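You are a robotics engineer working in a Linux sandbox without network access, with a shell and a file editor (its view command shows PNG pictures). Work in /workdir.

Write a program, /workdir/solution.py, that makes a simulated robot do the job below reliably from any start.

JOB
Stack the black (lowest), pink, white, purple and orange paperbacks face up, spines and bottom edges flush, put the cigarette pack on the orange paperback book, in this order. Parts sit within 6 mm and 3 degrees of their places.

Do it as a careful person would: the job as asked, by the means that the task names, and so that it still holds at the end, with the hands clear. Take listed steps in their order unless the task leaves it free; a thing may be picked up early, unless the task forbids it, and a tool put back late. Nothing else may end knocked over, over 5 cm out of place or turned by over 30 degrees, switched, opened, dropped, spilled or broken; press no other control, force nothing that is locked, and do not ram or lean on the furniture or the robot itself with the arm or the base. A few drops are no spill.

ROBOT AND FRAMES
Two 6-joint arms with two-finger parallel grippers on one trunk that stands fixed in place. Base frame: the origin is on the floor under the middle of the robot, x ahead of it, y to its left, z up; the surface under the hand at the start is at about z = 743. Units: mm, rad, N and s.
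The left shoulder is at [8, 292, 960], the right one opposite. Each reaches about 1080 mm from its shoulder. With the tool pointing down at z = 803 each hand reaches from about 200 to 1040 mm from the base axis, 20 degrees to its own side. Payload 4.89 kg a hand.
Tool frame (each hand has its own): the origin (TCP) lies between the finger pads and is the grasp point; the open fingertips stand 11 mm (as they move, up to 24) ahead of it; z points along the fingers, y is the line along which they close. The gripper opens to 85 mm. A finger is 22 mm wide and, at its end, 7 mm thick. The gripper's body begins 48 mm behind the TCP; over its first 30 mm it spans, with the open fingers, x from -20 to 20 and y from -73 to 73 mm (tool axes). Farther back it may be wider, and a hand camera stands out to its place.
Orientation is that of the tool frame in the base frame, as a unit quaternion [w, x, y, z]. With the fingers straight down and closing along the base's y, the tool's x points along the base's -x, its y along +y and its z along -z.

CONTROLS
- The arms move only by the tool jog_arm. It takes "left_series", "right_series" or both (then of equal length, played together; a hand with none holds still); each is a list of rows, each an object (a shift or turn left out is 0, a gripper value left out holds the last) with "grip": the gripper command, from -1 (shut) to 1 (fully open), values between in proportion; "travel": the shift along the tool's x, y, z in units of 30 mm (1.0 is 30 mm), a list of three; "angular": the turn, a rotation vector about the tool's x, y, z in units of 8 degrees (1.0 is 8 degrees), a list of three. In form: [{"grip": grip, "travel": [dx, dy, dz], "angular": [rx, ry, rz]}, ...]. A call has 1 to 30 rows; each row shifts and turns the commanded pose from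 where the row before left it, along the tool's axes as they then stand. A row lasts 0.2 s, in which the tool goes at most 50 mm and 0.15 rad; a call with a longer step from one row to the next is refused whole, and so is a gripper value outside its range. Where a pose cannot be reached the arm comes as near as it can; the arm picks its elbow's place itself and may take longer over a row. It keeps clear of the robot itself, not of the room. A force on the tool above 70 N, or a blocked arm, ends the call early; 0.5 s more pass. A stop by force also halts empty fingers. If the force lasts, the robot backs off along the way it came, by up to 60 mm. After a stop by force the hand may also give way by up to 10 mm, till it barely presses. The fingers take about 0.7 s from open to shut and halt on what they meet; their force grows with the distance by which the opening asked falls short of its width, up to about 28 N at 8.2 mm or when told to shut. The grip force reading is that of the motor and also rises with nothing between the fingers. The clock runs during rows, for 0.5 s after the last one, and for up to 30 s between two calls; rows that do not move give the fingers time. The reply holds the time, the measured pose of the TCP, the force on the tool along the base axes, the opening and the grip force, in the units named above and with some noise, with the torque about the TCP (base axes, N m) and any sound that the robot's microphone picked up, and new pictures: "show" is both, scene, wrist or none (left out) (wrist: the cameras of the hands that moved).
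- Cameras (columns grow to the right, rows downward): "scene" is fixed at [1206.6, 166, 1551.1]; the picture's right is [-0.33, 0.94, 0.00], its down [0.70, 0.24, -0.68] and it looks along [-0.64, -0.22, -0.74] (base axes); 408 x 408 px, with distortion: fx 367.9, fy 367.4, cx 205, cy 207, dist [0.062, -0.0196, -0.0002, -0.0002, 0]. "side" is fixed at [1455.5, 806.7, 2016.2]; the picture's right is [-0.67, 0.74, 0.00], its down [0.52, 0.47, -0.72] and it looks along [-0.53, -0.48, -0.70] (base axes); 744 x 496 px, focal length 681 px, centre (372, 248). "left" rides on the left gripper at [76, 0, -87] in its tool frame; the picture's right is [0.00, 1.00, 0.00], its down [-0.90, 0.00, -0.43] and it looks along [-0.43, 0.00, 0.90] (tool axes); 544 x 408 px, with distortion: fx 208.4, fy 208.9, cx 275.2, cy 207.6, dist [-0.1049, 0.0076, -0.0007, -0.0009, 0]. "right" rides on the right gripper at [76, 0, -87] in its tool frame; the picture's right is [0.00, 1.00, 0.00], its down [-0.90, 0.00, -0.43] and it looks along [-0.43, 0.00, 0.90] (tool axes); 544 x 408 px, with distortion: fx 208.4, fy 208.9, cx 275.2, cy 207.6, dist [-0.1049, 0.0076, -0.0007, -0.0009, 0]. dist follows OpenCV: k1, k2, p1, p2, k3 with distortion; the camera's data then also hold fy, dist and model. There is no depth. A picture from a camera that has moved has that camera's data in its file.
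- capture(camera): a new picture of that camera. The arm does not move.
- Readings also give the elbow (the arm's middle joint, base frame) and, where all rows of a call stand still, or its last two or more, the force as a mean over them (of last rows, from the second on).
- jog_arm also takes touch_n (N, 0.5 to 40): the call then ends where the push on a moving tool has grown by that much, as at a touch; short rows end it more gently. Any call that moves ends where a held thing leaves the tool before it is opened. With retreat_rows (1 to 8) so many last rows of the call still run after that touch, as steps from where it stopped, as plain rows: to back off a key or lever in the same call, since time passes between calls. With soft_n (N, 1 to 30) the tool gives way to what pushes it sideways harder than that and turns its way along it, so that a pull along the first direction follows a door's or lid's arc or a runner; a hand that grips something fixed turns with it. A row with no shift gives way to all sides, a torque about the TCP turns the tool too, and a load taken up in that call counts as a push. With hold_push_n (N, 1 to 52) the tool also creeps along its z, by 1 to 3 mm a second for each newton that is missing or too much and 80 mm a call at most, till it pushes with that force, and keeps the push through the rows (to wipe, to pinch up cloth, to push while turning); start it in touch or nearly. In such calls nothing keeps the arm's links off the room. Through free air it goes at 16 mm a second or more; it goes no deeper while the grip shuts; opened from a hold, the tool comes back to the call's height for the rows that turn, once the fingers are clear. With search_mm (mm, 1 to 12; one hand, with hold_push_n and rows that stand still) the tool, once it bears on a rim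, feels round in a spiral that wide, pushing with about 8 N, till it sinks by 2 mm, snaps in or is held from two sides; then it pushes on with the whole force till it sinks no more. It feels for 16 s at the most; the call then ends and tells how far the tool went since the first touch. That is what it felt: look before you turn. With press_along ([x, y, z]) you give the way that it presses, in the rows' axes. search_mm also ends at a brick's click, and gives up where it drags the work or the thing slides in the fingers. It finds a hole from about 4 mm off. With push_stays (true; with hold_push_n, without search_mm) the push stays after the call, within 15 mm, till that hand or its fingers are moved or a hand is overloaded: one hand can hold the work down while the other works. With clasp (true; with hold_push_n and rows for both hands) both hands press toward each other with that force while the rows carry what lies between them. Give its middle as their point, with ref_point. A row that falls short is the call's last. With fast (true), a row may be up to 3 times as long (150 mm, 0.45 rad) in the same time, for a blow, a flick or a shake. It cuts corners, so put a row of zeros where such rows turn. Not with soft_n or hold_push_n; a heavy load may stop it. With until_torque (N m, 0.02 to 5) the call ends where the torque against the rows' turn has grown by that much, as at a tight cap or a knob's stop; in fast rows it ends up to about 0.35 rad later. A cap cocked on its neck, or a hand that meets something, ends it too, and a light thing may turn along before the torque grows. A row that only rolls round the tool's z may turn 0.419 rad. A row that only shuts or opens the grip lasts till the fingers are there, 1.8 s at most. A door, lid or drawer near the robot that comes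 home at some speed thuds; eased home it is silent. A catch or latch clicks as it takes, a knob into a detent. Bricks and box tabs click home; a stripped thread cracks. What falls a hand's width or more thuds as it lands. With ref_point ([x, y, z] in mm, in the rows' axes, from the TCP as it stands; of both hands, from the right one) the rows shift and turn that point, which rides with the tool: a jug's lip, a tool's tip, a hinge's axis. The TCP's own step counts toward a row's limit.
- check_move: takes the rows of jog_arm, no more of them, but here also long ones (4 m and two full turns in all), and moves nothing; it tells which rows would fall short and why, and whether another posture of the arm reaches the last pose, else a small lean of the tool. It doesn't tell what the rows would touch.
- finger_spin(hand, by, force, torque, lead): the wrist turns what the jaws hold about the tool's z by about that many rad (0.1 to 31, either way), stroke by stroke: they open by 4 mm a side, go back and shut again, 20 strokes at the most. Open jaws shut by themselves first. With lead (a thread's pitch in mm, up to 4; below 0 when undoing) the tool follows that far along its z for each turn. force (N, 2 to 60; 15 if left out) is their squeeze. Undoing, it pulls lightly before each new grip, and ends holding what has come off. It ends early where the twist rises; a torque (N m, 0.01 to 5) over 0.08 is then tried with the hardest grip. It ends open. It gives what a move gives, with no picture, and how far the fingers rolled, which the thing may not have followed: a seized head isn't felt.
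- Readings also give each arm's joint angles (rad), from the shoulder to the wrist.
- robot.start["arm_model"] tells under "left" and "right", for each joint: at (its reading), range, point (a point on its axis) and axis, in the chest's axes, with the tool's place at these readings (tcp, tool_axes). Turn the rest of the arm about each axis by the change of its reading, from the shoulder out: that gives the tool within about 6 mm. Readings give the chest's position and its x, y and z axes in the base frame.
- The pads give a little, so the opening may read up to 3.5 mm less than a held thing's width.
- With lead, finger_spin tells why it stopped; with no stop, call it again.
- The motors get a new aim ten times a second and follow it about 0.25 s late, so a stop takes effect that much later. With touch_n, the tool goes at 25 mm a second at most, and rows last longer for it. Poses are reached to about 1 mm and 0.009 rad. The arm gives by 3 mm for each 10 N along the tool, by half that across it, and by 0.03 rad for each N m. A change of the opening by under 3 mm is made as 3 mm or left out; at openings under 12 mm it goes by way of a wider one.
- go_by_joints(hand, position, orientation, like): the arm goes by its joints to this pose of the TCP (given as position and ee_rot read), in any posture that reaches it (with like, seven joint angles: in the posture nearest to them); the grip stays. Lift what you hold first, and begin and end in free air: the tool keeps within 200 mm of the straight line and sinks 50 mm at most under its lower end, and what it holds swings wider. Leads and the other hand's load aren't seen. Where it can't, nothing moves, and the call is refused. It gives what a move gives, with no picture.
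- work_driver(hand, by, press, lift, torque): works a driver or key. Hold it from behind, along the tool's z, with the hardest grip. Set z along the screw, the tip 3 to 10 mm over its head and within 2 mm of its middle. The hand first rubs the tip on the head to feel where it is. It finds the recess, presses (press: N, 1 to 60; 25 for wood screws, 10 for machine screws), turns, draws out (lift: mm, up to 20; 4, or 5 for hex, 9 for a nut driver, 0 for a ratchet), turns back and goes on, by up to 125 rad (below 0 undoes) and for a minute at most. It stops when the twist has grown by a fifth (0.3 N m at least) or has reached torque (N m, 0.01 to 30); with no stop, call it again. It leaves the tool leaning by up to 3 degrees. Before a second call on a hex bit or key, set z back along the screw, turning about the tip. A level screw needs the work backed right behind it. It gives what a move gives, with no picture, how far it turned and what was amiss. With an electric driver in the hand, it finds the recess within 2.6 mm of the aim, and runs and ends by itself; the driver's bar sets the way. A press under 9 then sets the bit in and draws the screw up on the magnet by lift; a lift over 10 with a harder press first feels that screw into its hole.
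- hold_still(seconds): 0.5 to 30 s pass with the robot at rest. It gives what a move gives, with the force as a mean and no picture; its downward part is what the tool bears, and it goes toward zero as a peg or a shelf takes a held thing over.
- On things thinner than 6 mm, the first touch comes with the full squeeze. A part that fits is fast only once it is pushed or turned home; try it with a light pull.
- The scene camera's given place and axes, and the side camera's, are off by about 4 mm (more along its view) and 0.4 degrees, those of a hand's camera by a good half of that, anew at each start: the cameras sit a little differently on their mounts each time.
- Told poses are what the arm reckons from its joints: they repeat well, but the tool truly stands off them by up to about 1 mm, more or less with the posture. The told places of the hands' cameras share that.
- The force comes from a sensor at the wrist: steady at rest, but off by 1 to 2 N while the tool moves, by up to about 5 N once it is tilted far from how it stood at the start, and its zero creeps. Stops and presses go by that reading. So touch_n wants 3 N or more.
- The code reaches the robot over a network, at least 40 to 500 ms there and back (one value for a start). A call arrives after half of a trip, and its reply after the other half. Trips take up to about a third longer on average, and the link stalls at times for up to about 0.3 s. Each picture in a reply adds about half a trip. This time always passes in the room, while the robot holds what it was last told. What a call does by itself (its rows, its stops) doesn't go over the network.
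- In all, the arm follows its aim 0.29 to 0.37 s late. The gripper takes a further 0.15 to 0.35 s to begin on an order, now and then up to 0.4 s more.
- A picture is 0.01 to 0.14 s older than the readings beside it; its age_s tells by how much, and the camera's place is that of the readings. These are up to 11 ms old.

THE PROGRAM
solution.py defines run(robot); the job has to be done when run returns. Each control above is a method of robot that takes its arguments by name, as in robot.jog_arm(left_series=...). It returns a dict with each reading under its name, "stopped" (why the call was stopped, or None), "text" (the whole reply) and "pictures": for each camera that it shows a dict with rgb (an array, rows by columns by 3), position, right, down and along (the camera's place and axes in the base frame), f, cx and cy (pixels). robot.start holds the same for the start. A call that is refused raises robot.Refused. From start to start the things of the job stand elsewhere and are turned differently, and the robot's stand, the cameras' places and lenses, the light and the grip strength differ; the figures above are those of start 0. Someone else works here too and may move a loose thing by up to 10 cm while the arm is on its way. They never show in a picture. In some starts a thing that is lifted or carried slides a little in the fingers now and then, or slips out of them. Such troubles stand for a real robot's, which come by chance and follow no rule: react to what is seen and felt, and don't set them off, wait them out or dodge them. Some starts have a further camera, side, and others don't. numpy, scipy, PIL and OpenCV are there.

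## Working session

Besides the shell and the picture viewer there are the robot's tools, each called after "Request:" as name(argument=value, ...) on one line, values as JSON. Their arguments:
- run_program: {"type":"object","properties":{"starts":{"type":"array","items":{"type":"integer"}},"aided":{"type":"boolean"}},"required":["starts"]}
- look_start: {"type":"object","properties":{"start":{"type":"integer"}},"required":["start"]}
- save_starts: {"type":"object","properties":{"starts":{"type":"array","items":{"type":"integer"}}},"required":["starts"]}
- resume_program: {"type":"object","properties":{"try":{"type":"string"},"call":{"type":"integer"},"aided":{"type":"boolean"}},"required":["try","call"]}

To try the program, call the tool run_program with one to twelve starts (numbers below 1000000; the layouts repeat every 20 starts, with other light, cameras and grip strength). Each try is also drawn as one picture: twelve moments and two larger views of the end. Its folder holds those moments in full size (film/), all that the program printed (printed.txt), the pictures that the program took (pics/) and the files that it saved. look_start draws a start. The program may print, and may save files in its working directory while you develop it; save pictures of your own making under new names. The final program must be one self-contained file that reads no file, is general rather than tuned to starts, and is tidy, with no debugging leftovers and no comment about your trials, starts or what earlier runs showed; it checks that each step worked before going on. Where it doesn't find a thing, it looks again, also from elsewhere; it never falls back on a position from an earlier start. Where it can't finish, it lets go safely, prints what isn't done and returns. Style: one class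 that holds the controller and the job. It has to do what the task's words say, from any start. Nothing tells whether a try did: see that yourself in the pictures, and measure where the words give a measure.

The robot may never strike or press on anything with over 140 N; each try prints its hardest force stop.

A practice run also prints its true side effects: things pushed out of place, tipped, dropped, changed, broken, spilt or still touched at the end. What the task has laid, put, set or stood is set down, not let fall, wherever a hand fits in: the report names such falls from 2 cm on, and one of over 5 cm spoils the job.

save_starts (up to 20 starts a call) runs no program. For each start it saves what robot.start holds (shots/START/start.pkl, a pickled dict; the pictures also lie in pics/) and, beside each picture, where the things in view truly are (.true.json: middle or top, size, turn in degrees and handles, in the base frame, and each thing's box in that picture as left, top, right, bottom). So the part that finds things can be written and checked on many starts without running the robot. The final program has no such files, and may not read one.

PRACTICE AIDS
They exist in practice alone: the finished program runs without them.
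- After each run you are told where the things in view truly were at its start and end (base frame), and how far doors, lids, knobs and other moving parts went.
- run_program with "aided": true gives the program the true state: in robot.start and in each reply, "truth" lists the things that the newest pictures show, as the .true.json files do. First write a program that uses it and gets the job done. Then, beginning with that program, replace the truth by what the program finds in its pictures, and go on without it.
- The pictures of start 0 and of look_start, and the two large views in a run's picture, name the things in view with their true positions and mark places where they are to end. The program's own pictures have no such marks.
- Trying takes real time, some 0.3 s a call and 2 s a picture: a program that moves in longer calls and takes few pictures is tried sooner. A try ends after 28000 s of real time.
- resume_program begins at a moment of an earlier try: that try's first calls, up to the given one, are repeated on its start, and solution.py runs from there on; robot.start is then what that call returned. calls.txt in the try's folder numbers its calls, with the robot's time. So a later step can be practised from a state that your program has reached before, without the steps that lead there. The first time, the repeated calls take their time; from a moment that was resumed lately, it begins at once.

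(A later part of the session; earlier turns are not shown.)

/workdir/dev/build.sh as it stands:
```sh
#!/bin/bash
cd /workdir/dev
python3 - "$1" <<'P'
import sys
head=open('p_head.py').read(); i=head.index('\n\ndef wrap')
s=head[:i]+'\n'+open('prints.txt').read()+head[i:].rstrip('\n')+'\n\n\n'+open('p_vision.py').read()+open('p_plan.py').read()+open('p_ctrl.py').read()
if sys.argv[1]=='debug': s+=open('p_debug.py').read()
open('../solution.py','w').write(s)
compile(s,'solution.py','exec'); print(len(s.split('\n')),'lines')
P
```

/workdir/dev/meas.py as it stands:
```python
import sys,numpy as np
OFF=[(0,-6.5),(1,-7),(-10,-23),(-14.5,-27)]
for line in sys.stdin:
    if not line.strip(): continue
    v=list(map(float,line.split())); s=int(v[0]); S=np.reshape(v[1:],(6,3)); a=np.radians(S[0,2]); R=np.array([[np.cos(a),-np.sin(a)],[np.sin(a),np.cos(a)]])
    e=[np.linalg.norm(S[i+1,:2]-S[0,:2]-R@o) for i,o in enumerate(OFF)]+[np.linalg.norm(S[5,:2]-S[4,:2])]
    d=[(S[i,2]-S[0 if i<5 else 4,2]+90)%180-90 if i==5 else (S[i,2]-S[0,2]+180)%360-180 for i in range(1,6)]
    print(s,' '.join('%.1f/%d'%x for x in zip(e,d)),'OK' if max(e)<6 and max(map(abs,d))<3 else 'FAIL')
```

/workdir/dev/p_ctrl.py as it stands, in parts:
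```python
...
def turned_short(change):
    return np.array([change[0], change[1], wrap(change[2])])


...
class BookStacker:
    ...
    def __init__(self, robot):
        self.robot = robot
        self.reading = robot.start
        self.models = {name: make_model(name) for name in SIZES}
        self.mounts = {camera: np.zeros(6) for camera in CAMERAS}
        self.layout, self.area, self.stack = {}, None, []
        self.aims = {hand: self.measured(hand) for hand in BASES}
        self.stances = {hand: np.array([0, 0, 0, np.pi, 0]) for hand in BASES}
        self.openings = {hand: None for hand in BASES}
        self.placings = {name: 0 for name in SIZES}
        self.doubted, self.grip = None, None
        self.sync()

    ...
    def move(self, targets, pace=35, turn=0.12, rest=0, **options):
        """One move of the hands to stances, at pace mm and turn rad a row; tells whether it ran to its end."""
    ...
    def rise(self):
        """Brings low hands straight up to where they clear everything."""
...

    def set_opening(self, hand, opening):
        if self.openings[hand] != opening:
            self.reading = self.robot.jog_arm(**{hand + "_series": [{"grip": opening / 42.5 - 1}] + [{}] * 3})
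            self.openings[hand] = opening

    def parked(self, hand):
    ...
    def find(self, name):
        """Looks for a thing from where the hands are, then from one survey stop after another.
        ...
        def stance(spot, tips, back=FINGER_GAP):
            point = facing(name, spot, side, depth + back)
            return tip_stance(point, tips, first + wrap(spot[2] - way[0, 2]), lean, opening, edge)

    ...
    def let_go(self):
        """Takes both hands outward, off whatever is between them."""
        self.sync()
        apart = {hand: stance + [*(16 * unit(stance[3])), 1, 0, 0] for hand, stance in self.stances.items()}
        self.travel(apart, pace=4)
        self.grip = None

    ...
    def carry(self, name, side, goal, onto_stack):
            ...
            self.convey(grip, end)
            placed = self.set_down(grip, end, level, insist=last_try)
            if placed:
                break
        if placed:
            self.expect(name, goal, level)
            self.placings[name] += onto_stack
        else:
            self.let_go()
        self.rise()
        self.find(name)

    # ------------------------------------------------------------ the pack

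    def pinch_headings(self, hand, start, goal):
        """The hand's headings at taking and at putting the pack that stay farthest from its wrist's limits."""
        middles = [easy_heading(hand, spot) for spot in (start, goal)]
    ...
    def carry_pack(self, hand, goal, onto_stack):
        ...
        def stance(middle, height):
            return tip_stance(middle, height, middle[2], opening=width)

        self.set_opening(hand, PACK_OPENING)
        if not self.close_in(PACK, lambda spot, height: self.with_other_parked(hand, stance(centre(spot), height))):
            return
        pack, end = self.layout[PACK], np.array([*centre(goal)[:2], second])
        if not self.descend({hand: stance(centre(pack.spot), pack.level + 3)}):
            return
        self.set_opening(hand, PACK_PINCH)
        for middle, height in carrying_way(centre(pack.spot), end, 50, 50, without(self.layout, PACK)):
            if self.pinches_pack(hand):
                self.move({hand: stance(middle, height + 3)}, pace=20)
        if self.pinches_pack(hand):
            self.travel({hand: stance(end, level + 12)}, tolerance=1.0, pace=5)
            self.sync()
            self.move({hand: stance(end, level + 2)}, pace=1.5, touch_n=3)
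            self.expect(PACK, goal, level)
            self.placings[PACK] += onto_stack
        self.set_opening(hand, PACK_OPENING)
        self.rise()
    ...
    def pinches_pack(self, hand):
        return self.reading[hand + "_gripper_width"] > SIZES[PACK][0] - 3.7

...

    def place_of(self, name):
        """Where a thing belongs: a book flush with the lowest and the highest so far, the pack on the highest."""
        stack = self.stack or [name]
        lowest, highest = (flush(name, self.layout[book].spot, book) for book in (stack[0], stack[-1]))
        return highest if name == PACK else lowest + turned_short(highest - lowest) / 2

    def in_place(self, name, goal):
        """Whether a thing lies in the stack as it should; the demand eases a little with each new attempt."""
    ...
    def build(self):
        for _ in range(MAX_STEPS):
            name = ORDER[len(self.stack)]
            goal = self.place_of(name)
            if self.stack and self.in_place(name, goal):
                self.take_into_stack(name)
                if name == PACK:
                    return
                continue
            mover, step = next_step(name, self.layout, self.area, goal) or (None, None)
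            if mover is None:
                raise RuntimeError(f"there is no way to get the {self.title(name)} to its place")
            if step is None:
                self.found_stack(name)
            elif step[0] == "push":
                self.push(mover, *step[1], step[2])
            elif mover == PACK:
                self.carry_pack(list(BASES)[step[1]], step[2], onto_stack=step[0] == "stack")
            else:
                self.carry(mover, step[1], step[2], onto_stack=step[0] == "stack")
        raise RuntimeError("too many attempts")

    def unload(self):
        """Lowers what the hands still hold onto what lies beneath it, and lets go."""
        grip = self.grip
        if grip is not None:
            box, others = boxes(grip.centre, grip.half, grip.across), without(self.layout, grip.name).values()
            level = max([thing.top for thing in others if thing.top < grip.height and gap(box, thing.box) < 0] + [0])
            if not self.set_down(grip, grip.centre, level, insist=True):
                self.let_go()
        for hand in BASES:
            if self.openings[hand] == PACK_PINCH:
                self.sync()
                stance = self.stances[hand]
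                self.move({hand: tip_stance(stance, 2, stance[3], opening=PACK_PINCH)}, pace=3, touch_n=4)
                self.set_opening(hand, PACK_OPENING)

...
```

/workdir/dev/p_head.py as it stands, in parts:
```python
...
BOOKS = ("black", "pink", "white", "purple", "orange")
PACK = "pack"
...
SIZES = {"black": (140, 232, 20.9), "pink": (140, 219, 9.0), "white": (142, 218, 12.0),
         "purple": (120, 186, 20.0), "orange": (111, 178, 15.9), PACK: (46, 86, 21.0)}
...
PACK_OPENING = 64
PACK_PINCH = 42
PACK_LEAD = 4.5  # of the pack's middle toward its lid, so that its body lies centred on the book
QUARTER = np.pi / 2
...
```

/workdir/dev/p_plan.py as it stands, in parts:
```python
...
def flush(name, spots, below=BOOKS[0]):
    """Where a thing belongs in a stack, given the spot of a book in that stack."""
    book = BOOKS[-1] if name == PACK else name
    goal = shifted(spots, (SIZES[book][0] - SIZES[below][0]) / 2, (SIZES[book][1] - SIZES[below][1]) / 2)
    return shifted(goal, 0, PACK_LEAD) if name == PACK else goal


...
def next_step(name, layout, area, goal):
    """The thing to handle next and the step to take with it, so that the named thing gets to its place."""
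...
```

Request:
run_program(starts=[307,317,319,310,318], aided=true)

```text
start 307: the program ran to its end; ended at 587 s after 279 calls; force stops 0; side effects: cigarette pack is still touched; picture: runs/027_start307/film.png
truly, at the start (base frame, mm): black paperback book middle [657.0, -237.0, 755.0], turned 83.0 degrees; pale pink paperback book middle [621.0, -132.0, 745.0], turned 132.0 degrees; white paperback book middle [460.0, -8.0, 746.0], turned 157.0 degrees; purple paperback book middle [622.0, 204.0, 748.0], turned 95.0 degrees; orange paperback book middle [673.0, 416.0, 747.0], turned -145.0 degrees; cigarette pack middle [837.0, 39.0, 753.0], turned -36.0 degrees; cover of the purple paperback book middle [622.0, 204.0, 762.0], turned to -0.0 degrees (shut 0.0, open 180.0); cover of the orange paperback book middle [673.0, 416.0, 758.0], turned to -0.0 degrees (shut 0.0, open 180.0); front half of the purple paperback book middle [622.0, 204.0, 757.0], turned to -0.0 degrees (shut 0.0, open 180.0); front half of the orange paperback book middle [673.0, 416.0, 754.0], turned to -0.0 degrees (shut 0.0, open 180.0); cover of the black paperback book middle [657.0, -237.0, 771.0], turned to -0.0 degrees (shut 0.0, open 180.0); front half of the black paperback book middle [657.0, -237.0, 765.0], turned to -0.0 degrees (shut 0.0, open 180.0); cover of the pale pink paperback book middle [621.0, -132.0, 751.0], turned to -0.0 degrees (shut 0.0, open 180.0); front half of the pale pink paperback book middle [621.0, -132.0, 749.0], turned to -0.0 degrees (shut 0.0, open 180.0); cover of the white paperback book middle [460.0, -8.0, 754.0], turned to -0.0 degrees (shut 0.0, open 180.0); front half of the white paperback book middle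 [460.0, -8.0, 751.0], turned to -0.0 degrees (shut 0.0, open 180.0)
truly, at the end (base frame, mm): black paperback book middle [657.0, -237.0, 755.0], turned 83.0 degrees; pale pink paperback book middle [621.0, -132.0, 745.0], turned 132.0 degrees; white paperback book middle [460.0, -8.0, 746.0], turned 157.0 degrees; purple paperback book middle [622.0, 204.0, 748.0], turned 95.0 degrees; orange paperback book middle [673.0, 416.0, 747.0], turned -145.0 degrees; cigarette pack middle [758.0, 40.0, 820.0], turned -36.0 degrees; cigarette pack lid middle [783.0, 74.0, 822.0], turned to 0.0 degrees (shut 0.0, open 150.0); cover of the purple paperback book middle [622.0, 204.0, 762.0], turned to -0.0 degrees (shut 0.0, open 180.0); front half of the purple paperback book middle [622.0, 204.0, 757.0], turned to -0.0 degrees (shut 0.0, open 180.0); cover of the pale pink paperback book middle [621.0, -132.0, 751.0], turned to -0.0 degrees (shut 0.0, open 180.0); front half of the pale pink paperback book middle [621.0, -132.0, 749.0], turned to -0.0 degrees (shut 0.0, open 180.0); cover of the black paperback book middle [657.0, -237.0, 771.0], turned to -0.0 degrees (shut 0.0, open 180.0); front half of the black paperback book middle [657.0, -237.0, 765.0], turned to -0.0 degrees (shut 0.0, open 180.0); cover of the white paperback book middle [460.0, -8.0, 754.0], turned to -0.0 degrees (shut 0.0, open 180.0); front half of the white paperback book middle [460.0, -8.0, 751.0], turned to -0.0 degrees (shut 0.0, open 180.0); cover of the orange paperback book middle [673.0, 416.0, 758.0], turned to -0.0 degrees (shut 0.0, open 180.0)
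truly, parts that move: cover of the purple paperback book turns from 0 (shut) to 180 (open) degrees: -0 at the start, -0 to -0 on the way, -0 at the end; cover of the orange paperback book turns from 0 (shut) to 180 (open) degrees: -0 at the start, -0 to -0 on the way, -0 at the end; front half of the purple paperback book turns from 0 (shut) to 180 (open) degrees: -0 at the start, -0 to -0 on the way, -0 at the end; front half of the orange paperback book turns from 0 (shut) to 180 (open) degrees: -0 at the start, -0 to -0 on the way, -0 at the end; cover of the black paperback book turns from 0 (shut) to 180 (open) degrees: -0 at the start, -0 to -0 on the way, -0 at the end; front half of the black paperback book turns from 0 (shut) to 180 (open) degrees: -0 at the start, -0 to -0 on the way, -0 at the end; cover of the pale pink paperback book turns from 0 (shut) to 180 (open) degrees: -0 at the start, -0 to -0 on the way, -0 at the end; front half of the pale pink paperback book turns from 0 (shut) to 180 (open) degrees: -0 at the start, -0 to -0 on the way, -0 at the end
gentle 90 ['46.1/6', '46.1/6', '46.1/8'] 46.1

start 317: the program ran to its end; ended at 605 s after 280 calls; force stops 0; side effects: cigarette pack is still touched; picture: runs/027_start317/film.png
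truly, at the start (base frame, mm): black paperback book middle [593.0, -315.0, 755.0], turned 96.0 degrees; pale pink paperback book middle [534.0, -221.0, 745.0], turned 146.0 degrees; white paperback book middle [414.0, -98.0, 746.0], turned 159.0 degrees; purple paperback book middle [562.0, 129.0, 748.0], turned 95.0 degrees; orange paperback book middle [634.0, 310.0, 747.0], turned -92.0 degrees; cigarette pack middle [786.0, 80.0, 753.0], turned 36.0 degrees; cover of the purple paperback book middle [562.0, 129.0, 762.0], turned to -0.0 degrees (shut 0.0, open 180.0); front half of the purple paperback book middle [562.0, 129.0, 757.0], turned to -0.0 degrees (shut 0.0, open 180.0); cover of the orange paperback book middle [634.0, 310.0, 758.0], turned to -0.0 degrees (shut 0.0, open 180.0); cover of the black paperback book middle [594.0, -315.0, 771.0], turned to -0.0 degrees (shut 0.0, open 180.0); front half of the orange paperback book middle [634.0, 310.0, 754.0], turned to -0.0 degrees (shut 0.0, open 180.0); cigarette pack lid middle [761.0, 114.0, 756.0], turned to -0.0 degrees (shut 0.0, open 150.0); front half of the black paperback book middle [594.0, -315.0, 765.0], turned to -0.0 degrees (shut 0.0, open 180.0); cover of the white paperback book middle [414.0, -98.0, 754.0], turned to -0.0 degrees (shut 0.0, open 180.0); front half of the white paperback book middle [414.0, -98.0, 751.0], turned to -0.0 degrees (shut 0.0, open 180.0); cover of the pale pink paperback book middle [534.0, -221.0, 751.0], turned to -0.0 degrees (shut 0.0, open 180.0)
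truly, at the end (base frame, mm): black paperback book middle [593.0, -315.0, 755.0], turned 96.0 degrees; pale pink paperback book middle [534.0, -221.0, 745.0], turned 146.0 degrees; white paperback book middle [414.0, -98.0, 746.0], turned 159.0 degrees; purple paperback book middle [562.0, 129.0, 748.0], turned 95.0 degrees; orange paperback book middle [634.0, 310.0, 747.0], turned -92.0 degrees; cigarette pack middle [708.0, 78.0, 820.0], turned 36.0 degrees; cigarette pack lid middle [683.0, 112.0, 823.0], turned to 0.0 degrees (shut 0.0, open 150.0); cover of the purple paperback book middle [562.0, 129.0, 762.0], turned to -0.0 degrees (shut 0.0, open 180.0); front half of the purple paperback book middle [562.0, 129.0, 757.0], turned to -0.0 degrees (shut 0.0, open 180.0); cover of the black paperback book middle [594.0, -315.0, 771.0], turned to -0.0 degrees (shut 0.0, open 180.0); front half of the black paperback book middle [594.0, -315.0, 765.0], turned to -0.0 degrees (shut 0.0, open 180.0); cover of the orange paperback book middle [634.0, 310.0, 758.0], turned to -0.0 degrees (shut 0.0, open 180.0); front half of the orange paperback book middle [634.0, 310.0, 754.0], turned to -0.0 degrees (shut 0.0, open 180.0); cover of the pale pink paperback book middle [534.0, -221.0, 751.0], turned to -0.0 degrees (shut 0.0, open 180.0); front half of the pale pink paperback book middle [534.0, -221.0, 749.0], turned to -0.0 degrees (shut 0.0, open 180.0); cover of the white paperback book middle [414.0, -98.0, 754.0], turned to -0.0 degrees (shut 0.0, open 180.0)
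truly, parts that move: cover of the purple paperback book turns from 0 (shut) to 180 (open) degrees: -0 at the start, -0 to -0 on the way, -0 at the end; front half of the purple paperback book turns from 0 (shut) to 180 (open) degrees: -0 at the start, -0 to -0 on the way, -0 at the end; cover of the orange paperback book turns from 0 (shut) to 180 (open) degrees: -0 at the start, -0 to -0 on the way, -0 at the end; cover of the black paperback book turns from 0 (shut) to 180 (open) degrees: -0 at the start, -0 to -0 on the way, -0 at the end; front half of the orange paperback book turns from 0 (shut) to 180 (open) degrees: -0 at the start, -0 to -0 on the way, -0 at the end; cigarette pack lid turns from 0 (shut) to 150 (open) degrees: -0 at the start, -0 to -0 on the way, 0 at the end; front half of the black paperback book turns from 0 (shut) to 180 (open) degrees: -0 at the start, -0 to -0 on the way, -0 at the end; cover of the white paperback book turns from 0 (shut) to 180 (open) degrees: -0 at the start, -0 to -0 on the way, -0 at the end
gentle 90 ['45.9/6', '45.9/6', '45.9/6'] 45.9

start 319: the program ran to its end; ended at 586 s after 278 calls; force stops 0; side effects: cigarette pack is still touched; picture: runs/027_start319/film.png
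truly, at the start (base frame, mm): black paperback book middle [583.0, -240.0, 755.0], turned 97.0 degrees; pale pink paperback book middle [523.0, -147.0, 745.0], turned 147.0 degrees; white paperback book middle [391.0, 2.0, 746.0], turned 163.0 degrees; purple paperback book middle [520.0, 234.0, 748.0], turned 102.0 degrees; orange paperback book middle [594.0, 443.0, 747.0], turned 71.0 degrees; cigarette pack middle [733.0, 100.0, 753.0], turned -39.0 degrees; cover of the orange paperback book middle [594.0, 443.0, 758.0], turned to -0.0 degrees (shut 0.0, open 180.0); front half of the orange paperback book middle [594.0, 443.0, 754.0], turned to -0.0 degrees (shut 0.0, open 180.0); cover of the black paperback book middle [584.0, -241.0, 771.0], turned to -0.0 degrees (shut 0.0, open 180.0); front half of the black paperback book middle [583.0, -241.0, 765.0], turned to -0.0 degrees (shut 0.0, open 180.0); cover of the purple paperback book middle [520.0, 234.0, 762.0], turned to -0.0 degrees (shut 0.0, open 180.0); front half of the purple paperback book middle [520.0, 234.0, 757.0], turned to -0.0 degrees (shut 0.0, open 180.0); cover of the pale pink paperback book middle [523.0, -147.0, 751.0], turned to -0.0 degrees (shut 0.0, open 180.0); cigarette pack lid middle [760.0, 132.0, 756.0], turned to -0.0 degrees (shut 0.0, open 150.0); front half of the pale pink paperback book middle [523.0, -147.0, 749.0], turned to -0.0 degrees (shut 0.0, open 180.0); cover of the yellow paperback book middle [702.0, 612.0, 775.0], turned to -0.0 degrees (shut 0.0, open 180.0)
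truly, at the end (base frame, mm): black paperback book middle [583.0, -240.0, 755.0], turned 97.0 degrees; pale pink paperback book middle [523.0, -147.0, 745.0], turned 147.0 degrees; white paperback book middle [391.0, 2.0, 746.0], turned 163.0 degrees; purple paperback book middle [520.0, 234.0, 748.0], turned 102.0 degrees; orange paperback book middle [594.0, 443.0, 747.0], turned 71.0 degrees; cigarette pack middle [657.0, 105.0, 820.0], turned -39.0 degrees; cigarette pack lid middle [683.0, 138.0, 822.0], turned to 0.0 degrees (shut 0.0, open 150.0); cover of the purple paperback book middle [520.0, 234.0, 762.0], turned to -0.0 degrees (shut 0.0, open 180.0); front half of the purple paperback book middle [520.0, 234.0, 757.0], turned to -0.0 degrees (shut 0.0, open 180.0); cover of the black paperback book middle [584.0, -241.0, 771.0], turned to -0.0 degrees (shut 0.0, open 180.0); front half of the black paperback book middle [583.0, -241.0, 765.0], turned to -0.0 degrees (shut 0.0, open 180.0); cover of the white paperback book middle [391.0, 2.0, 754.0], turned to -0.0 degrees (shut 0.0, open 180.0); front half of the white paperback book middle [391.0, 2.0, 751.0], turned to -0.0 degrees (shut 0.0, open 180.0); cover of the pale pink paperback book middle [523.0, -147.0, 751.0], turned to -0.0 degrees (shut 0.0, open 180.0); front half of the pale pink paperback book middle [523.0, -147.0, 749.0], turned to -0.0 degrees (shut 0.0, open 180.0); cover of the orange paperback book middle [594.0, 443.0, 758.0], turned to -0.0 degrees (shut 0.0, open 180.0)
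truly, parts that move: cover of the orange paperback book turns from 0 (shut) to 180 (open) degrees: -0 at the start, -0 to -0 on the way, -0 at the end; front half of the orange paperback book turns from 0 (shut) to 180 (open) degrees: -0 at the start, -0 to -0 on the way, -0 at the end; cover of the black paperback book turns from 0 (shut) to 180 (open) degrees: -0 at the start, -0 to -0 on the way, -0 at the end; front half of the black paperback book turns from 0 (shut) to 180 (open) degrees: -0 at the start, -0 to -0 on the way, -0 at the end; cover of the purple paperback book turns from 0 (shut) to 180 (open) degrees: -0 at the start, -0 to -0 on the way, -0 at the end; front half of the purple paperback book turns from 0 (shut) to 180 (open) degrees: -0 at the start, -0 to -0 on the way, -0 at the end; cover of the pale pink paperback book turns from 0 (shut) to 180 (open) degrees: -0 at the start, -0 to -0 on the way, -0 at the end; cigarette pack lid turns from 0 (shut) to 150 (open) degrees: -0 at the start, -0 to -0 on the way, 0 at the end
gentle 90 ['46.0/6', '46.0/6', '46.0/5'] 46.0

start 310: the program ran to its end; ended at 724 s after 369 calls; force stops 0; side effects: cigarette was pushed out of place; cigarette pack is still touched; picture: runs/027_start310/film.png
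truly, at the start (base frame, mm): black paperback book middle [606.0, -343.0, 755.0], turned 88.0 degrees; pale pink paperback book middle [560.0, -243.0, 745.0], turned 138.0 degrees; white paperback book middle [415.0, -110.0, 746.0], turned 154.0 degrees; purple paperback book middle [621.0, 77.0, 748.0], turned -7.0 degrees; orange paperback book middle [515.0, 362.0, 747.0], turned -90.0 degrees; cigarette pack middle [793.0, -18.0, 753.0], turned -104.0 degrees; cover of the black paperback book middle [607.0, -344.0, 771.0], turned to -0.0 degrees (shut 0.0, open 180.0); front half of the black paperback book middle [607.0, -344.0, 765.0], turned to -0.0 degrees (shut 0.0, open 180.0); cover of the purple paperback book middle [621.0, 77.0, 762.0], turned to -0.0 degrees (shut 0.0, open 180.0); front half of the purple paperback book middle [621.0, 77.0, 757.0], turned to -0.0 degrees (shut 0.0, open 180.0); cover of the orange paperback book middle [515.0, 362.0, 758.0], turned to -0.0 degrees (shut 0.0, open 180.0); front half of the orange paperback book middle [515.0, 362.0, 754.0], turned to -0.0 degrees (shut 0.0, open 180.0); cover of the pale pink paperback book middle [560.0, -243.0, 751.0], turned to -0.0 degrees (shut 0.0, open 180.0); front half of the pale pink paperback book middle [560.0, -243.0, 749.0], turned to -0.0 degrees (shut 0.0, open 180.0); cigarette pack lid middle [834.0, -28.0, 756.0], turned to -0.0 degrees (shut 0.0, open 150.0); cover of the yellow paperback book middle [752.0, 512.0, 775.0], turned to -0.0 degrees (shut 0.0, open 180.0)
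truly, at the end (base frame, mm): black paperback book middle [606.0, -343.0, 755.0], turned 88.0 degrees; pale pink paperback book middle [560.0, -243.0, 745.0], turned 138.0 degrees; white paperback book middle [415.0, -110.0, 746.0], turned 154.0 degrees; purple paperback book middle [621.0, 77.0, 748.0], turned -7.0 degrees; orange paperback book middle [515.0, 362.0, 747.0], turned -90.0 degrees; cigarette pack middle [726.0, -22.0, 814.0], turned -104.0 degrees; cigarette pack lid middle [767.0, -32.0, 816.0], turned to 0.0 degrees (shut 0.0, open 150.0); cover of the purple paperback book middle [621.0, 77.0, 762.0], turned to -0.0 degrees (shut 0.0, open 180.0); front half of the purple paperback book middle [621.0, 77.0, 757.0], turned to -0.0 degrees (shut 0.0, open 180.0); cover of the orange paperback book middle [515.0, 362.0, 758.0], turned to -0.0 degrees (shut 0.0, open 180.0); front half of the orange paperback book middle [515.0, 362.0, 754.0], turned to -0.0 degrees (shut 0.0, open 180.0); cover of the pale pink paperback book middle [560.0, -243.0, 751.0], turned to -0.0 degrees (shut 0.0, open 180.0); front half of the pale pink paperback book middle [560.0, -243.0, 749.0], turned to -0.0 degrees (shut 0.0, open 180.0); cover of the white paperback book middle [415.0, -110.0, 754.0], turned to -0.0 degrees (shut 0.0, open 180.0); front half of the white paperback book middle [415.0, -110.0, 751.0], turned to -0.0 degrees (shut 0.0, open 180.0); cover of the black paperback book middle [607.0, -344.0, 771.0], turned to -0.0 degrees (shut 0.0, open 180.0)
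truly, parts that move: cover of the black paperback book turns from 0 (shut) to 180 (open) degrees: -0 at the start, -0 to -0 on the way, -0 at the end; front half of the black paperback book turns from 0 (shut) to 180 (open) degrees: -0 at the start, -0 to -0 on the way, -0 at the end; cover of the purple paperback book turns from 0 (shut) to 180 (open) degrees: -0 at the start, -0 to -0 on the way, -0 at the end; front half of the purple paperback book turns from 0 (shut) to 180 (open) degrees: -0 at the start, -0 to -0 on the way, -0 at the end; cover of the orange paperback book turns from 0 (shut) to 180 (open) degrees: -0 at the start, -0 to -0 on the way, -0 at the end; front half of the orange paperback book turns from 0 (shut) to 180 (open) degrees: -0 at the start, -0 to -0 on the way, -0 at the end; cover of the pale pink paperback book turns from 0 (shut) to 180 (open) degrees: -0 at the start, -0 to -0 on the way, -0 at the end; front half of the pale pink paperback book turns from 0 (shut) to 180 (open) degrees: -0 at the start, -0 to -0 on the way, -0 at the end
high 120 ['45.5/11', '45.5/9', '45.5/11'] 45.5

start 318: the program ran to its end; ended at 717 s after 369 calls; force stops 0; side effects: cigarette was pushed out of place; cigarette was pushed out of place; cigarette was pushed out of place; cigarette pack is still touched; picture: runs/027_start318/film.png
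truly, at the start (base frame, mm): black paperback book middle [668.0, -282.0, 755.0], turned 103.0 degrees; pale pink paperback book middle [598.0, -195.0, 745.0], turned 153.0 degrees; white paperback book middle [410.0, -59.0, 746.0], turned 157.0 degrees; purple paperback book middle [588.0, 160.0, 748.0], turned 81.0 degrees; orange paperback book middle [644.0, 394.0, 747.0], turned -67.0 degrees; cigarette pack middle [766.0, 188.0, 753.0], turned -91.0 degrees; cover of the orange paperback book middle [644.0, 394.0, 758.0], turned to -0.0 degrees (shut 0.0, open 180.0); front half of the orange paperback book middle [644.0, 394.0, 754.0], turned to -0.0 degrees (shut 0.0, open 180.0); cover of the black paperback book middle [668.0, -282.0, 771.0], turned to -0.0 degrees (shut 0.0, open 180.0); front half of the black paperback book middle [668.0, -282.0, 765.0], turned to -0.0 degrees (shut 0.0, open 180.0); cover of the purple paperback book middle [588.0, 160.0, 762.0], turned to -0.0 degrees (shut 0.0, open 180.0); front half of the purple paperback book middle [588.0, 160.0, 757.0], turned to -0.0 degrees (shut 0.0, open 180.0); cover of the pale pink paperback book middle [598.0, -195.0, 751.0], turned to -0.0 degrees (shut 0.0, open 180.0); front half of the pale pink paperback book middle [598.0, -195.0, 749.0], turned to -0.0 degrees (shut 0.0, open 180.0); cigarette pack lid middle [808.0, 187.0, 756.0], turned to -0.0 degrees (shut 0.0, open 150.0); cover of the yellow paperback book middle [752.0, 562.0, 775.0], turned to -0.0 degrees (shut 0.0, open 180.0)
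truly, at the end (base frame, mm): black paperback book middle [668.0, -282.0, 755.0], turned 103.0 degrees; pale pink paperback book middle [598.0, -195.0, 745.0], turned 153.0 degrees; white paperback book middle [410.0, -59.0, 746.0], turned 157.0 degrees; purple paperback book middle [588.0, 160.0, 748.0], turned 81.0 degrees; orange paperback book middle [644.0, 394.0, 747.0], turned -67.0 degrees; cigarette pack middle [693.0, 187.0, 813.0], turned -91.0 degrees; cigarette pack lid middle [735.0, 187.0, 815.0], turned to 0.0 degrees (shut 0.0, open 150.0); cover of the purple paperback book middle [588.0, 160.0, 762.0], turned to -0.0 degrees (shut 0.0, open 180.0); front half of the purple paperback book middle [588.0, 160.0, 757.0], turned to -0.0 degrees (shut 0.0, open 180.0); cover of the orange paperback book middle [644.0, 394.0, 758.0], turned to -0.0 degrees (shut 0.0, open 180.0); front half of the orange paperback book middle [644.0, 394.0, 754.0], turned to -0.0 degrees (shut 0.0, open 180.0); cover of the black paperback book middle [668.0, -282.0, 771.0], turned to -0.0 degrees (shut 0.0, open 180.0); front half of the black paperback book middle [668.0, -282.0, 765.0], turned to -0.0 degrees (shut 0.0, open 180.0); cover of the pale pink paperback book middle [598.0, -195.0, 751.0], turned to -0.0 degrees (shut 0.0, open 180.0); front half of the pale pink paperback book middle [598.0, -195.0, 749.0], turned to -0.0 degrees (shut 0.0, open 180.0); cover of the white paperback book middle [410.0, -59.0, 754.0], turned to -0.0 degrees (shut 0.0, open 180.0)
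truly, parts that move: cover of the orange paperback book turns from 0 (shut) to 180 (open) degrees: -0 at the start, -0 to -0 on the way, -0 at the end; front half of the orange paperback book turns from 0 (shut) to 180 (open) degrees: -0 at the start, -0 to -0 on the way, -0 at the end; cover of the black paperback book turns from 0 (shut) to 180 (open) degrees: -0 at the start, -0 to -0 on the way, -0 at the end; front half of the black paperback book turns from 0 (shut) to 180 (open) degrees: -0 at the start, -0 to -0 on the way, -0 at the end; cover of the purple paperback book turns from 0 (shut) to 180 (open) degrees: -0 at the start, -0 to -0 on the way, -0 at the end; front half of the purple paperback book turns from 0 (shut) to 180 (open) degrees: -0 at the start, -0 to -0 on the way, -0 at the end; cover of the pale pink paperback book turns from 0 (shut) to 180 (open) degrees: -0 at the start, -0 to -0 on the way, -0 at the end; front half of the pale pink paperback book turns from 0 (shut) to 180 (open) degrees: -0 at the start, -0 to -0 on the way, -0 at the end
high 120 ['45.6/14', '45.6/13', '45.6/15'] 45.6
```

```bash
cd /workdir/dev; python3 - <<'P'
def sub(fn, pairs):
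    s=open(fn).read()
    for a,b in pairs:
        assert s.count(a)==1,(fn,a,s.count(a))
        s=s.replace(a,b)
    open(fn,'w').write(s)
sub('p_head.py',[("PACK_PINCH = 42\n","PACK_PINCH = (53.1, 49.9, 46.7, 43.5)  # small steps to a light squeeze, since the pack's walls are thin\n")])
sub('p_ctrl.py',[
('''    def set_opening(self, hand, opening):
        if self.openings[hand] != opening:
            self.reading = self.robot.jog_arm(**{hand + "_series": [{"grip": opening / 42.5 - 1}] + [{}] * 3})
            self.openings[hand] = opening
''','''    def set_opening(self, hand, *openings):
        """Takes a gripper through openings, with a halt at each."""
        if self.openings[hand] != openings[-1]:
            rows = [row for opening in openings for row in ({"grip": opening / 42.5 - 1}, {})]
            self.reading = self.robot.jog_arm(**{hand + "_series": rows + [{}] * 2})
            self.openings[hand] = openings[-1]
'''),
("        self.set_opening(hand, PACK_PINCH)\n","        self.set_opening(hand, *PACK_PINCH)\n"),
("self.move({hand: stance(middle, height + 3)}, pace=20)","self.move({hand: stance(middle, height + 8)}, pace=20)"),
("> SIZES[PACK][0] - 3.7","> PACK_PINCH[-1] + 1.2"),
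("if self.openings[hand] == PACK_PINCH:","if self.openings[hand] == PACK_PINCH[-1]:"),
("opening=PACK_PINCH)}","opening=PACK_PINCH[-1])}"),
])
P
awk 'length>120' p_head.py p_ctrl.py; bash build.sh final; grep -n "pinch\|PINCH" ../solution.py | tail -14
python3 meas.py <<'E'
310 580 60 -135 575 65 -136 574 65 -136 571 83 -136 572 89 -136 571 89 -135
311 801 -196 -178 801 -191 -178 799 -191 -177 810 -174 -177 813 -170 -178 813 -169 -178
312 761 -60 144 763 -55 143 763 -55 144 781 -48 144 787 -46 143 787 -45 143
313 727 -168 161 729 -164 161 727 -165 161 742 -153 161 748 -151 161 747 -150 161
314 511 -132 146 515 -127 145 514 -126 145 532 -118 145 538 -117 145 538 -114 145
315 768 -136 170 769 -130 170 768 -129 170 781 -115 171 786 -112 170 787 -112 170
316 680 -20 135 684 -17 135 684 -15 135 702 -11 135 709 -13 135 709 -12 135
317 753 -165 172 753 -159 172 753 -158 172 766 -144 173 771 -141 172 770 -141 172
318 779 -20 61 784 -24 61 785 -25 62 793 -42 61 794 -48 61 795 -47 -119
319 747 -113 142 751 -109 142 750 -109 142 769 -101 143 775 -100 143 775 -99 143
E
grep -nE "PLAN|!!|False|STOP" ../runs/022_start314/log.txt | cut -c1-150 | sed -n 5,22p
```

```text
1465 lines
500:def pinch_costs(spots, level, others):
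501:    """The cost of pinching the pack at spots, for each hand."""
510:    return pinch_costs(spots, level, others) if name == PACK else clasp_costs(name, spots, level, others)
707:                costs[alive] += pinch_costs(flush(name, sites), level, {}).min(-1)
710:                    costs[alive] += np.minimum(pinch_costs(thing.spot, 0, around).min(-1), 1.5 + DOUBTFUL * hemmed_in)
1333:    def pinch_headings(self, hand, start, goal):
1347:        first, second = self.pinch_headings(hand, planned, goal)
1362:        self.set_opening(hand, *PACK_PINCH)
1364:            if self.pinches_pack(hand):
1366:        if self.pinches_pack(hand):
1377:    def pinches_pack(self, hand):
1378:        return self.reading[hand + "_gripper_width"] > PACK_PINCH[-1] + 1.2
1445:            if self.openings[hand] == PACK_PINCH[-1]:
1448:                self.move({hand: tip_stance(stance, 2, stance[3], opening=PACK_PINCH[-1])}, pace=3, touch_n=4)
310 0.6/-1 0.8/-1 0.4/-1 0.9/-1 1.0/1 OK
311 1.5/0 2.1/1 1.3/1 2.1/0 1.0/0 OK
312 1.8/-1 1.8/0 1.8/0 1.7/-1 1.0/0 OK
313 2.1/0 4.2/0 4.0/0 4.1/0 1.4/0 OK
314 0.5/-1 0.4/-1 0.5/-1 0.7/-1 3.0/0 OK
315 0.4/0 0.2/0 0.8/1 1.0/0 1.0/0 OK
316 1.7/0 0.7/0 1.3/0 1.9/0 1.0/0 OK
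317 1.0/0 0.1/0 0.4/1 0.7/0 1.0/0 OK
318 1.1/0 2.6/1 2.5/0 2.7/0 1.4/0 OK
319 1.1/0 2.2/0 0.1/1 0.7/1 1.0/0 OK
15:  26    87    close_in False white cov 1.00 [3, 13] d[0.6 0.2 1.1 0.3] z22.1 tilt 1.6
16:  26    87 PLAN black -> white ('carry', '3', '(840.0 -180.0 -150.0)') 34.7s
33:  56   149 PLAN black -> black ('push', "('right', 2, np.int64(2))", '(510.6 -133.8 145.9)') 17.3s
38:  71   193 PLAN black -> black None 1.8s
40:  75   202 PLAN pink -> pink ('stack', '3', '(515.0 -126.4 145.5)') 1.9s
62: 110   257 PLAN white -> white ('stack', '3', '(514.0 -125.5 145.5)') 2.6s
84: 145   322 PLAN purple -> purple ('carry', '1', '(680.0 60.0 45.0)') 2.4s
100: 172   371 PLAN purple -> purple ('stack', '0', '(532.0 -118.6 145.2)') 0.7s
123: 207   428 PLAN orange -> orange ('stack', '0', '(538.3 -117.2 145.2)') 1.2s
144: 240   481 PLAN pack -> pack ('push', "('left', 2, np.int64(3))", '(798.3 16.1 82.7)') 1.2s
149: 254   507 PLAN pack -> pack ('stack', '1', '(535.6 -119.5 145.1)') 1.5s
```

```bash
cd /workdir; for s in 310 311 312 313 314 315 316 317 318 319; do echo -n "$s "; grep -E "see True black" runs/022_start$s/log.txt | tail -1 | cut -c26-140; done; grep -E "in_place|see True (pink|white)" runs/022_start313/log.txt | tail -12 | cut -c1-150; sed -n 49,58p runs/022_start313/log.txt | cut -c1-190
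```

```text
310 black (580.4 59.9 -135.3) lv0.0  cov 1.00 [62, 62, 60] d[0.1 0.  0.2 0. ] z21.0 tilt 0.1 moved 0.1
311 black (802.4 -197.0 -177.7) lv0.0  cov 1.00 [61, 62, 56] d[-0.2  0.6  0.1 -0.1] z21.4 tilt 0.2 moved 0.9
312 black (760.0 -59.7 143.4) lv0.0  cov 1.00 [5, 60, 49] d[-1.9 -0.7  0.1  0. ] z21.0 tilt 0.1 moved 2.1
313 black (726.3 -169.6 161.1) lv0.0  cov 1.00 [60, 62, 51] d[-0.3  0.8 -0.2 -0. ] z21.9 tilt 0.2 moved 0.9
314 black (511.3 -131.8 145.5) lv0.0  cov 1.00 [60, 62, 50] d[ 0.1 -0.1  0.2 -0. ] z21.1 tilt 0.1 moved 0.2
315 black (768.9 -136.3 170.1) lv0.0  cov 1.00 [55, 58, 62] d[ 0.  -1.2  0.4 -0. ] z21.3 tilt 0.1 moved 1.2
316 black (680.2 -20.3 134.8) lv0.0  cov 1.00 [52, 44, 48] d[0.  0.4 0.6 0. ] z21.7 tilt 0.2 moved 0.5
317 black (753.9 -165.2 171.9) lv0.0  cov 1.00 [58, 62, 49] d[-0.7  0.5  1.1  0. ] z20.8 tilt 0.3 moved 0.9
318 black (778.7 -20.5 61.0) lv0.0  cov 1.00 [55, 59, 51] d[-0. -0.  0.  0.] z21.9 tilt 0.3 moved 0.0
319 black (747.1 -114.0 141.9) lv0.0  cov 1.00 [62, 62, 59] d[-0.1  0.4  0.6 -0.1] z21.5 tilt 0.2 moved 0.7
  67   210      see True pink (687.2 -208.4 152.3) lv0.0  cov 0.95 [54, 56] d[1.6 1.3 1.9 0.3] z10.9 tilt 0.4 moved 2.6
  71   230      see True pink (686.5 -207.4 152.2) lv0.0  cov 1.00 [63, 63, 46] d[-0.7  1.  -0.7 -0.1] z10.0 tilt 0.3 moved 1.5
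  94   268      see True pink (639.3 161.2 -149.9) lv0.0  cov 1.00 [59, 43, 60] d[-0.8  1.1  0.8  0. ] z9.8 tilt 0.4 moved 1.5
 130   383      see True pink (639.3 160.8 -149.9) lv0.0  cov 1.00 [60, 57, 62] d[-0.1 -0.3 -0.3 -0. ] z9.6 tilt 0.3 moved 0.3
 159   426      see True pink (728.0 -165.2 161.4) lv20.9  cov 1.00 [62, 63, 44] d[-0.4 -1.7  1.4  0.3] z31.3 tilt 0.3 moved 2.3
 159   426   in_place pink True off 2.3 [-0.2  1.8  0.3]
 163   431      see True white (562.1 -90.8 149.0) lv0.0  cov 0.92 [27, 35, 35] d[ 0.2  0.6  0.6 -0.2] z13.1 tilt 0.4 moved 1.1
 190   468      see True white (725.8 -165.0 161.2) lv29.9  cov 0.92 [35, 35, 25] d[-1.6 -1.5  1.2 -0. ] z43.1 tilt 0.3 moved 2.3
 190   468   in_place white True off 2.3 [ 1.   1.9 -0.1]
 236   542   in_place purple True off 2.3 [ 1.2  1.6 -0.2]
 282   617   in_place orange True off 1.3 [-0.1  1.2  0. ]
 319   675   in_place pack True off 2.3 [ 2.1 -0.5 -0.2]
 108   313 PLAN black -> black ('push', "('right', 2, np.int64(2))", '(731.5 -157.3 161.0)') 16.0s
 113   343      see True black (851.7 -285.9 119.8) lv0.0  cov 1.00 [6, 58, 61] d[0.3 0.5 1.  0.1] z22.1 tilt 0.3 moved 0.8
 115   351       follow True {'touch_n': 5} {'right': (array([ 0.1,  0.1, -0.1]), array([ 0.4, -0.4,  0. ]), array([119.8,   0. ]))}
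 117   360       follow True {'touch_n': 12} {'right': (array([-1.1, -0.6,  0. ]), array([ 2.1, -1.2,  0.1]), array([161.,   0.]))}
 122   364      see True black (726.6 -170.5 161.1) lv0.0  cov 0.98 [5, 56, 60] d[-0.   0.1 -0.4 -0. ] z22.3 tilt 0.4 moved 14.2
 122   364      searched ['black 1']
 122   364 PLAN black -> black None 2.8s
 126   377      see True black (726.3 -169.6 161.1) lv0.0  cov 1.00 [60, 62, 51] d[-0.3  0.8 -0.2 -0. ] z21.9 tilt 0.2 moved 0.9
 126   377 PLAN pink -> pink ('stack', '3', '(728.4 -163.5 161.1)') 0.4s
 130   383      see True pink (639.3 160.8 -149.9) lv0.0  cov 1.00 [60, 57, 62] d[-0.1 -0.3 -0.3 -0. ] z9.6 tilt 0.3 moved 0.3
```

```bash
cd /workdir/dev; python3 - <<'P'
def sub(fn, pairs):
    s=open(fn).read()
    for a,b in pairs:
        assert s.count(a)==1,(fn,a,s.count(a))
        s=s.replace(a,b)
    open(fn,'w').write(s)
sub('p_ctrl.py',[
('''    def place_of(self, name):
        """Where a thing belongs: a book flush with the lowest and the highest so far, the pack on the highest."""
        stack = self.stack or [name]
        lowest, highest = (flush(name, self.layout[book].spot, book) for book in (stack[0], stack[-1]))
        return highest if name == PACK else lowest + turned_short(highest - lowest) / 2

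''',''),
("            goal = self.place_of(name)\n","            guide = BOOKS[-1] if name == PACK else BOOKS[0]\n            goal = flush(name, self.layout[guide].spot, guide)\n"),
("next_step(name, self.layout, self.area, goal) or","next_step(name, self.layout, self.area, goal - self.drift) or"),
("""        self.doubted, self.grip = None, None
""","""        self.drift = np.zeros(3)  # from where the hands put a book to where the cameras then see it
        self.doubted, self.grip = None, None
"""),
("""        else:
            self.let_go()
        self.rise()
        self.find(name)
""","""        else:
            self.let_go()
        self.rise()
        self.find(name)
        miss = (self.layout[name].spot - goal) * [1, 1, 0]
        if placed and onto_stack and np.linalg.norm(miss) < 5:
            self.drift = (self.drift + miss) / 2
"""),
])
P
awk 'length>120' p_ctrl.py; bash build.sh debug
```

```text
1562 lines
```

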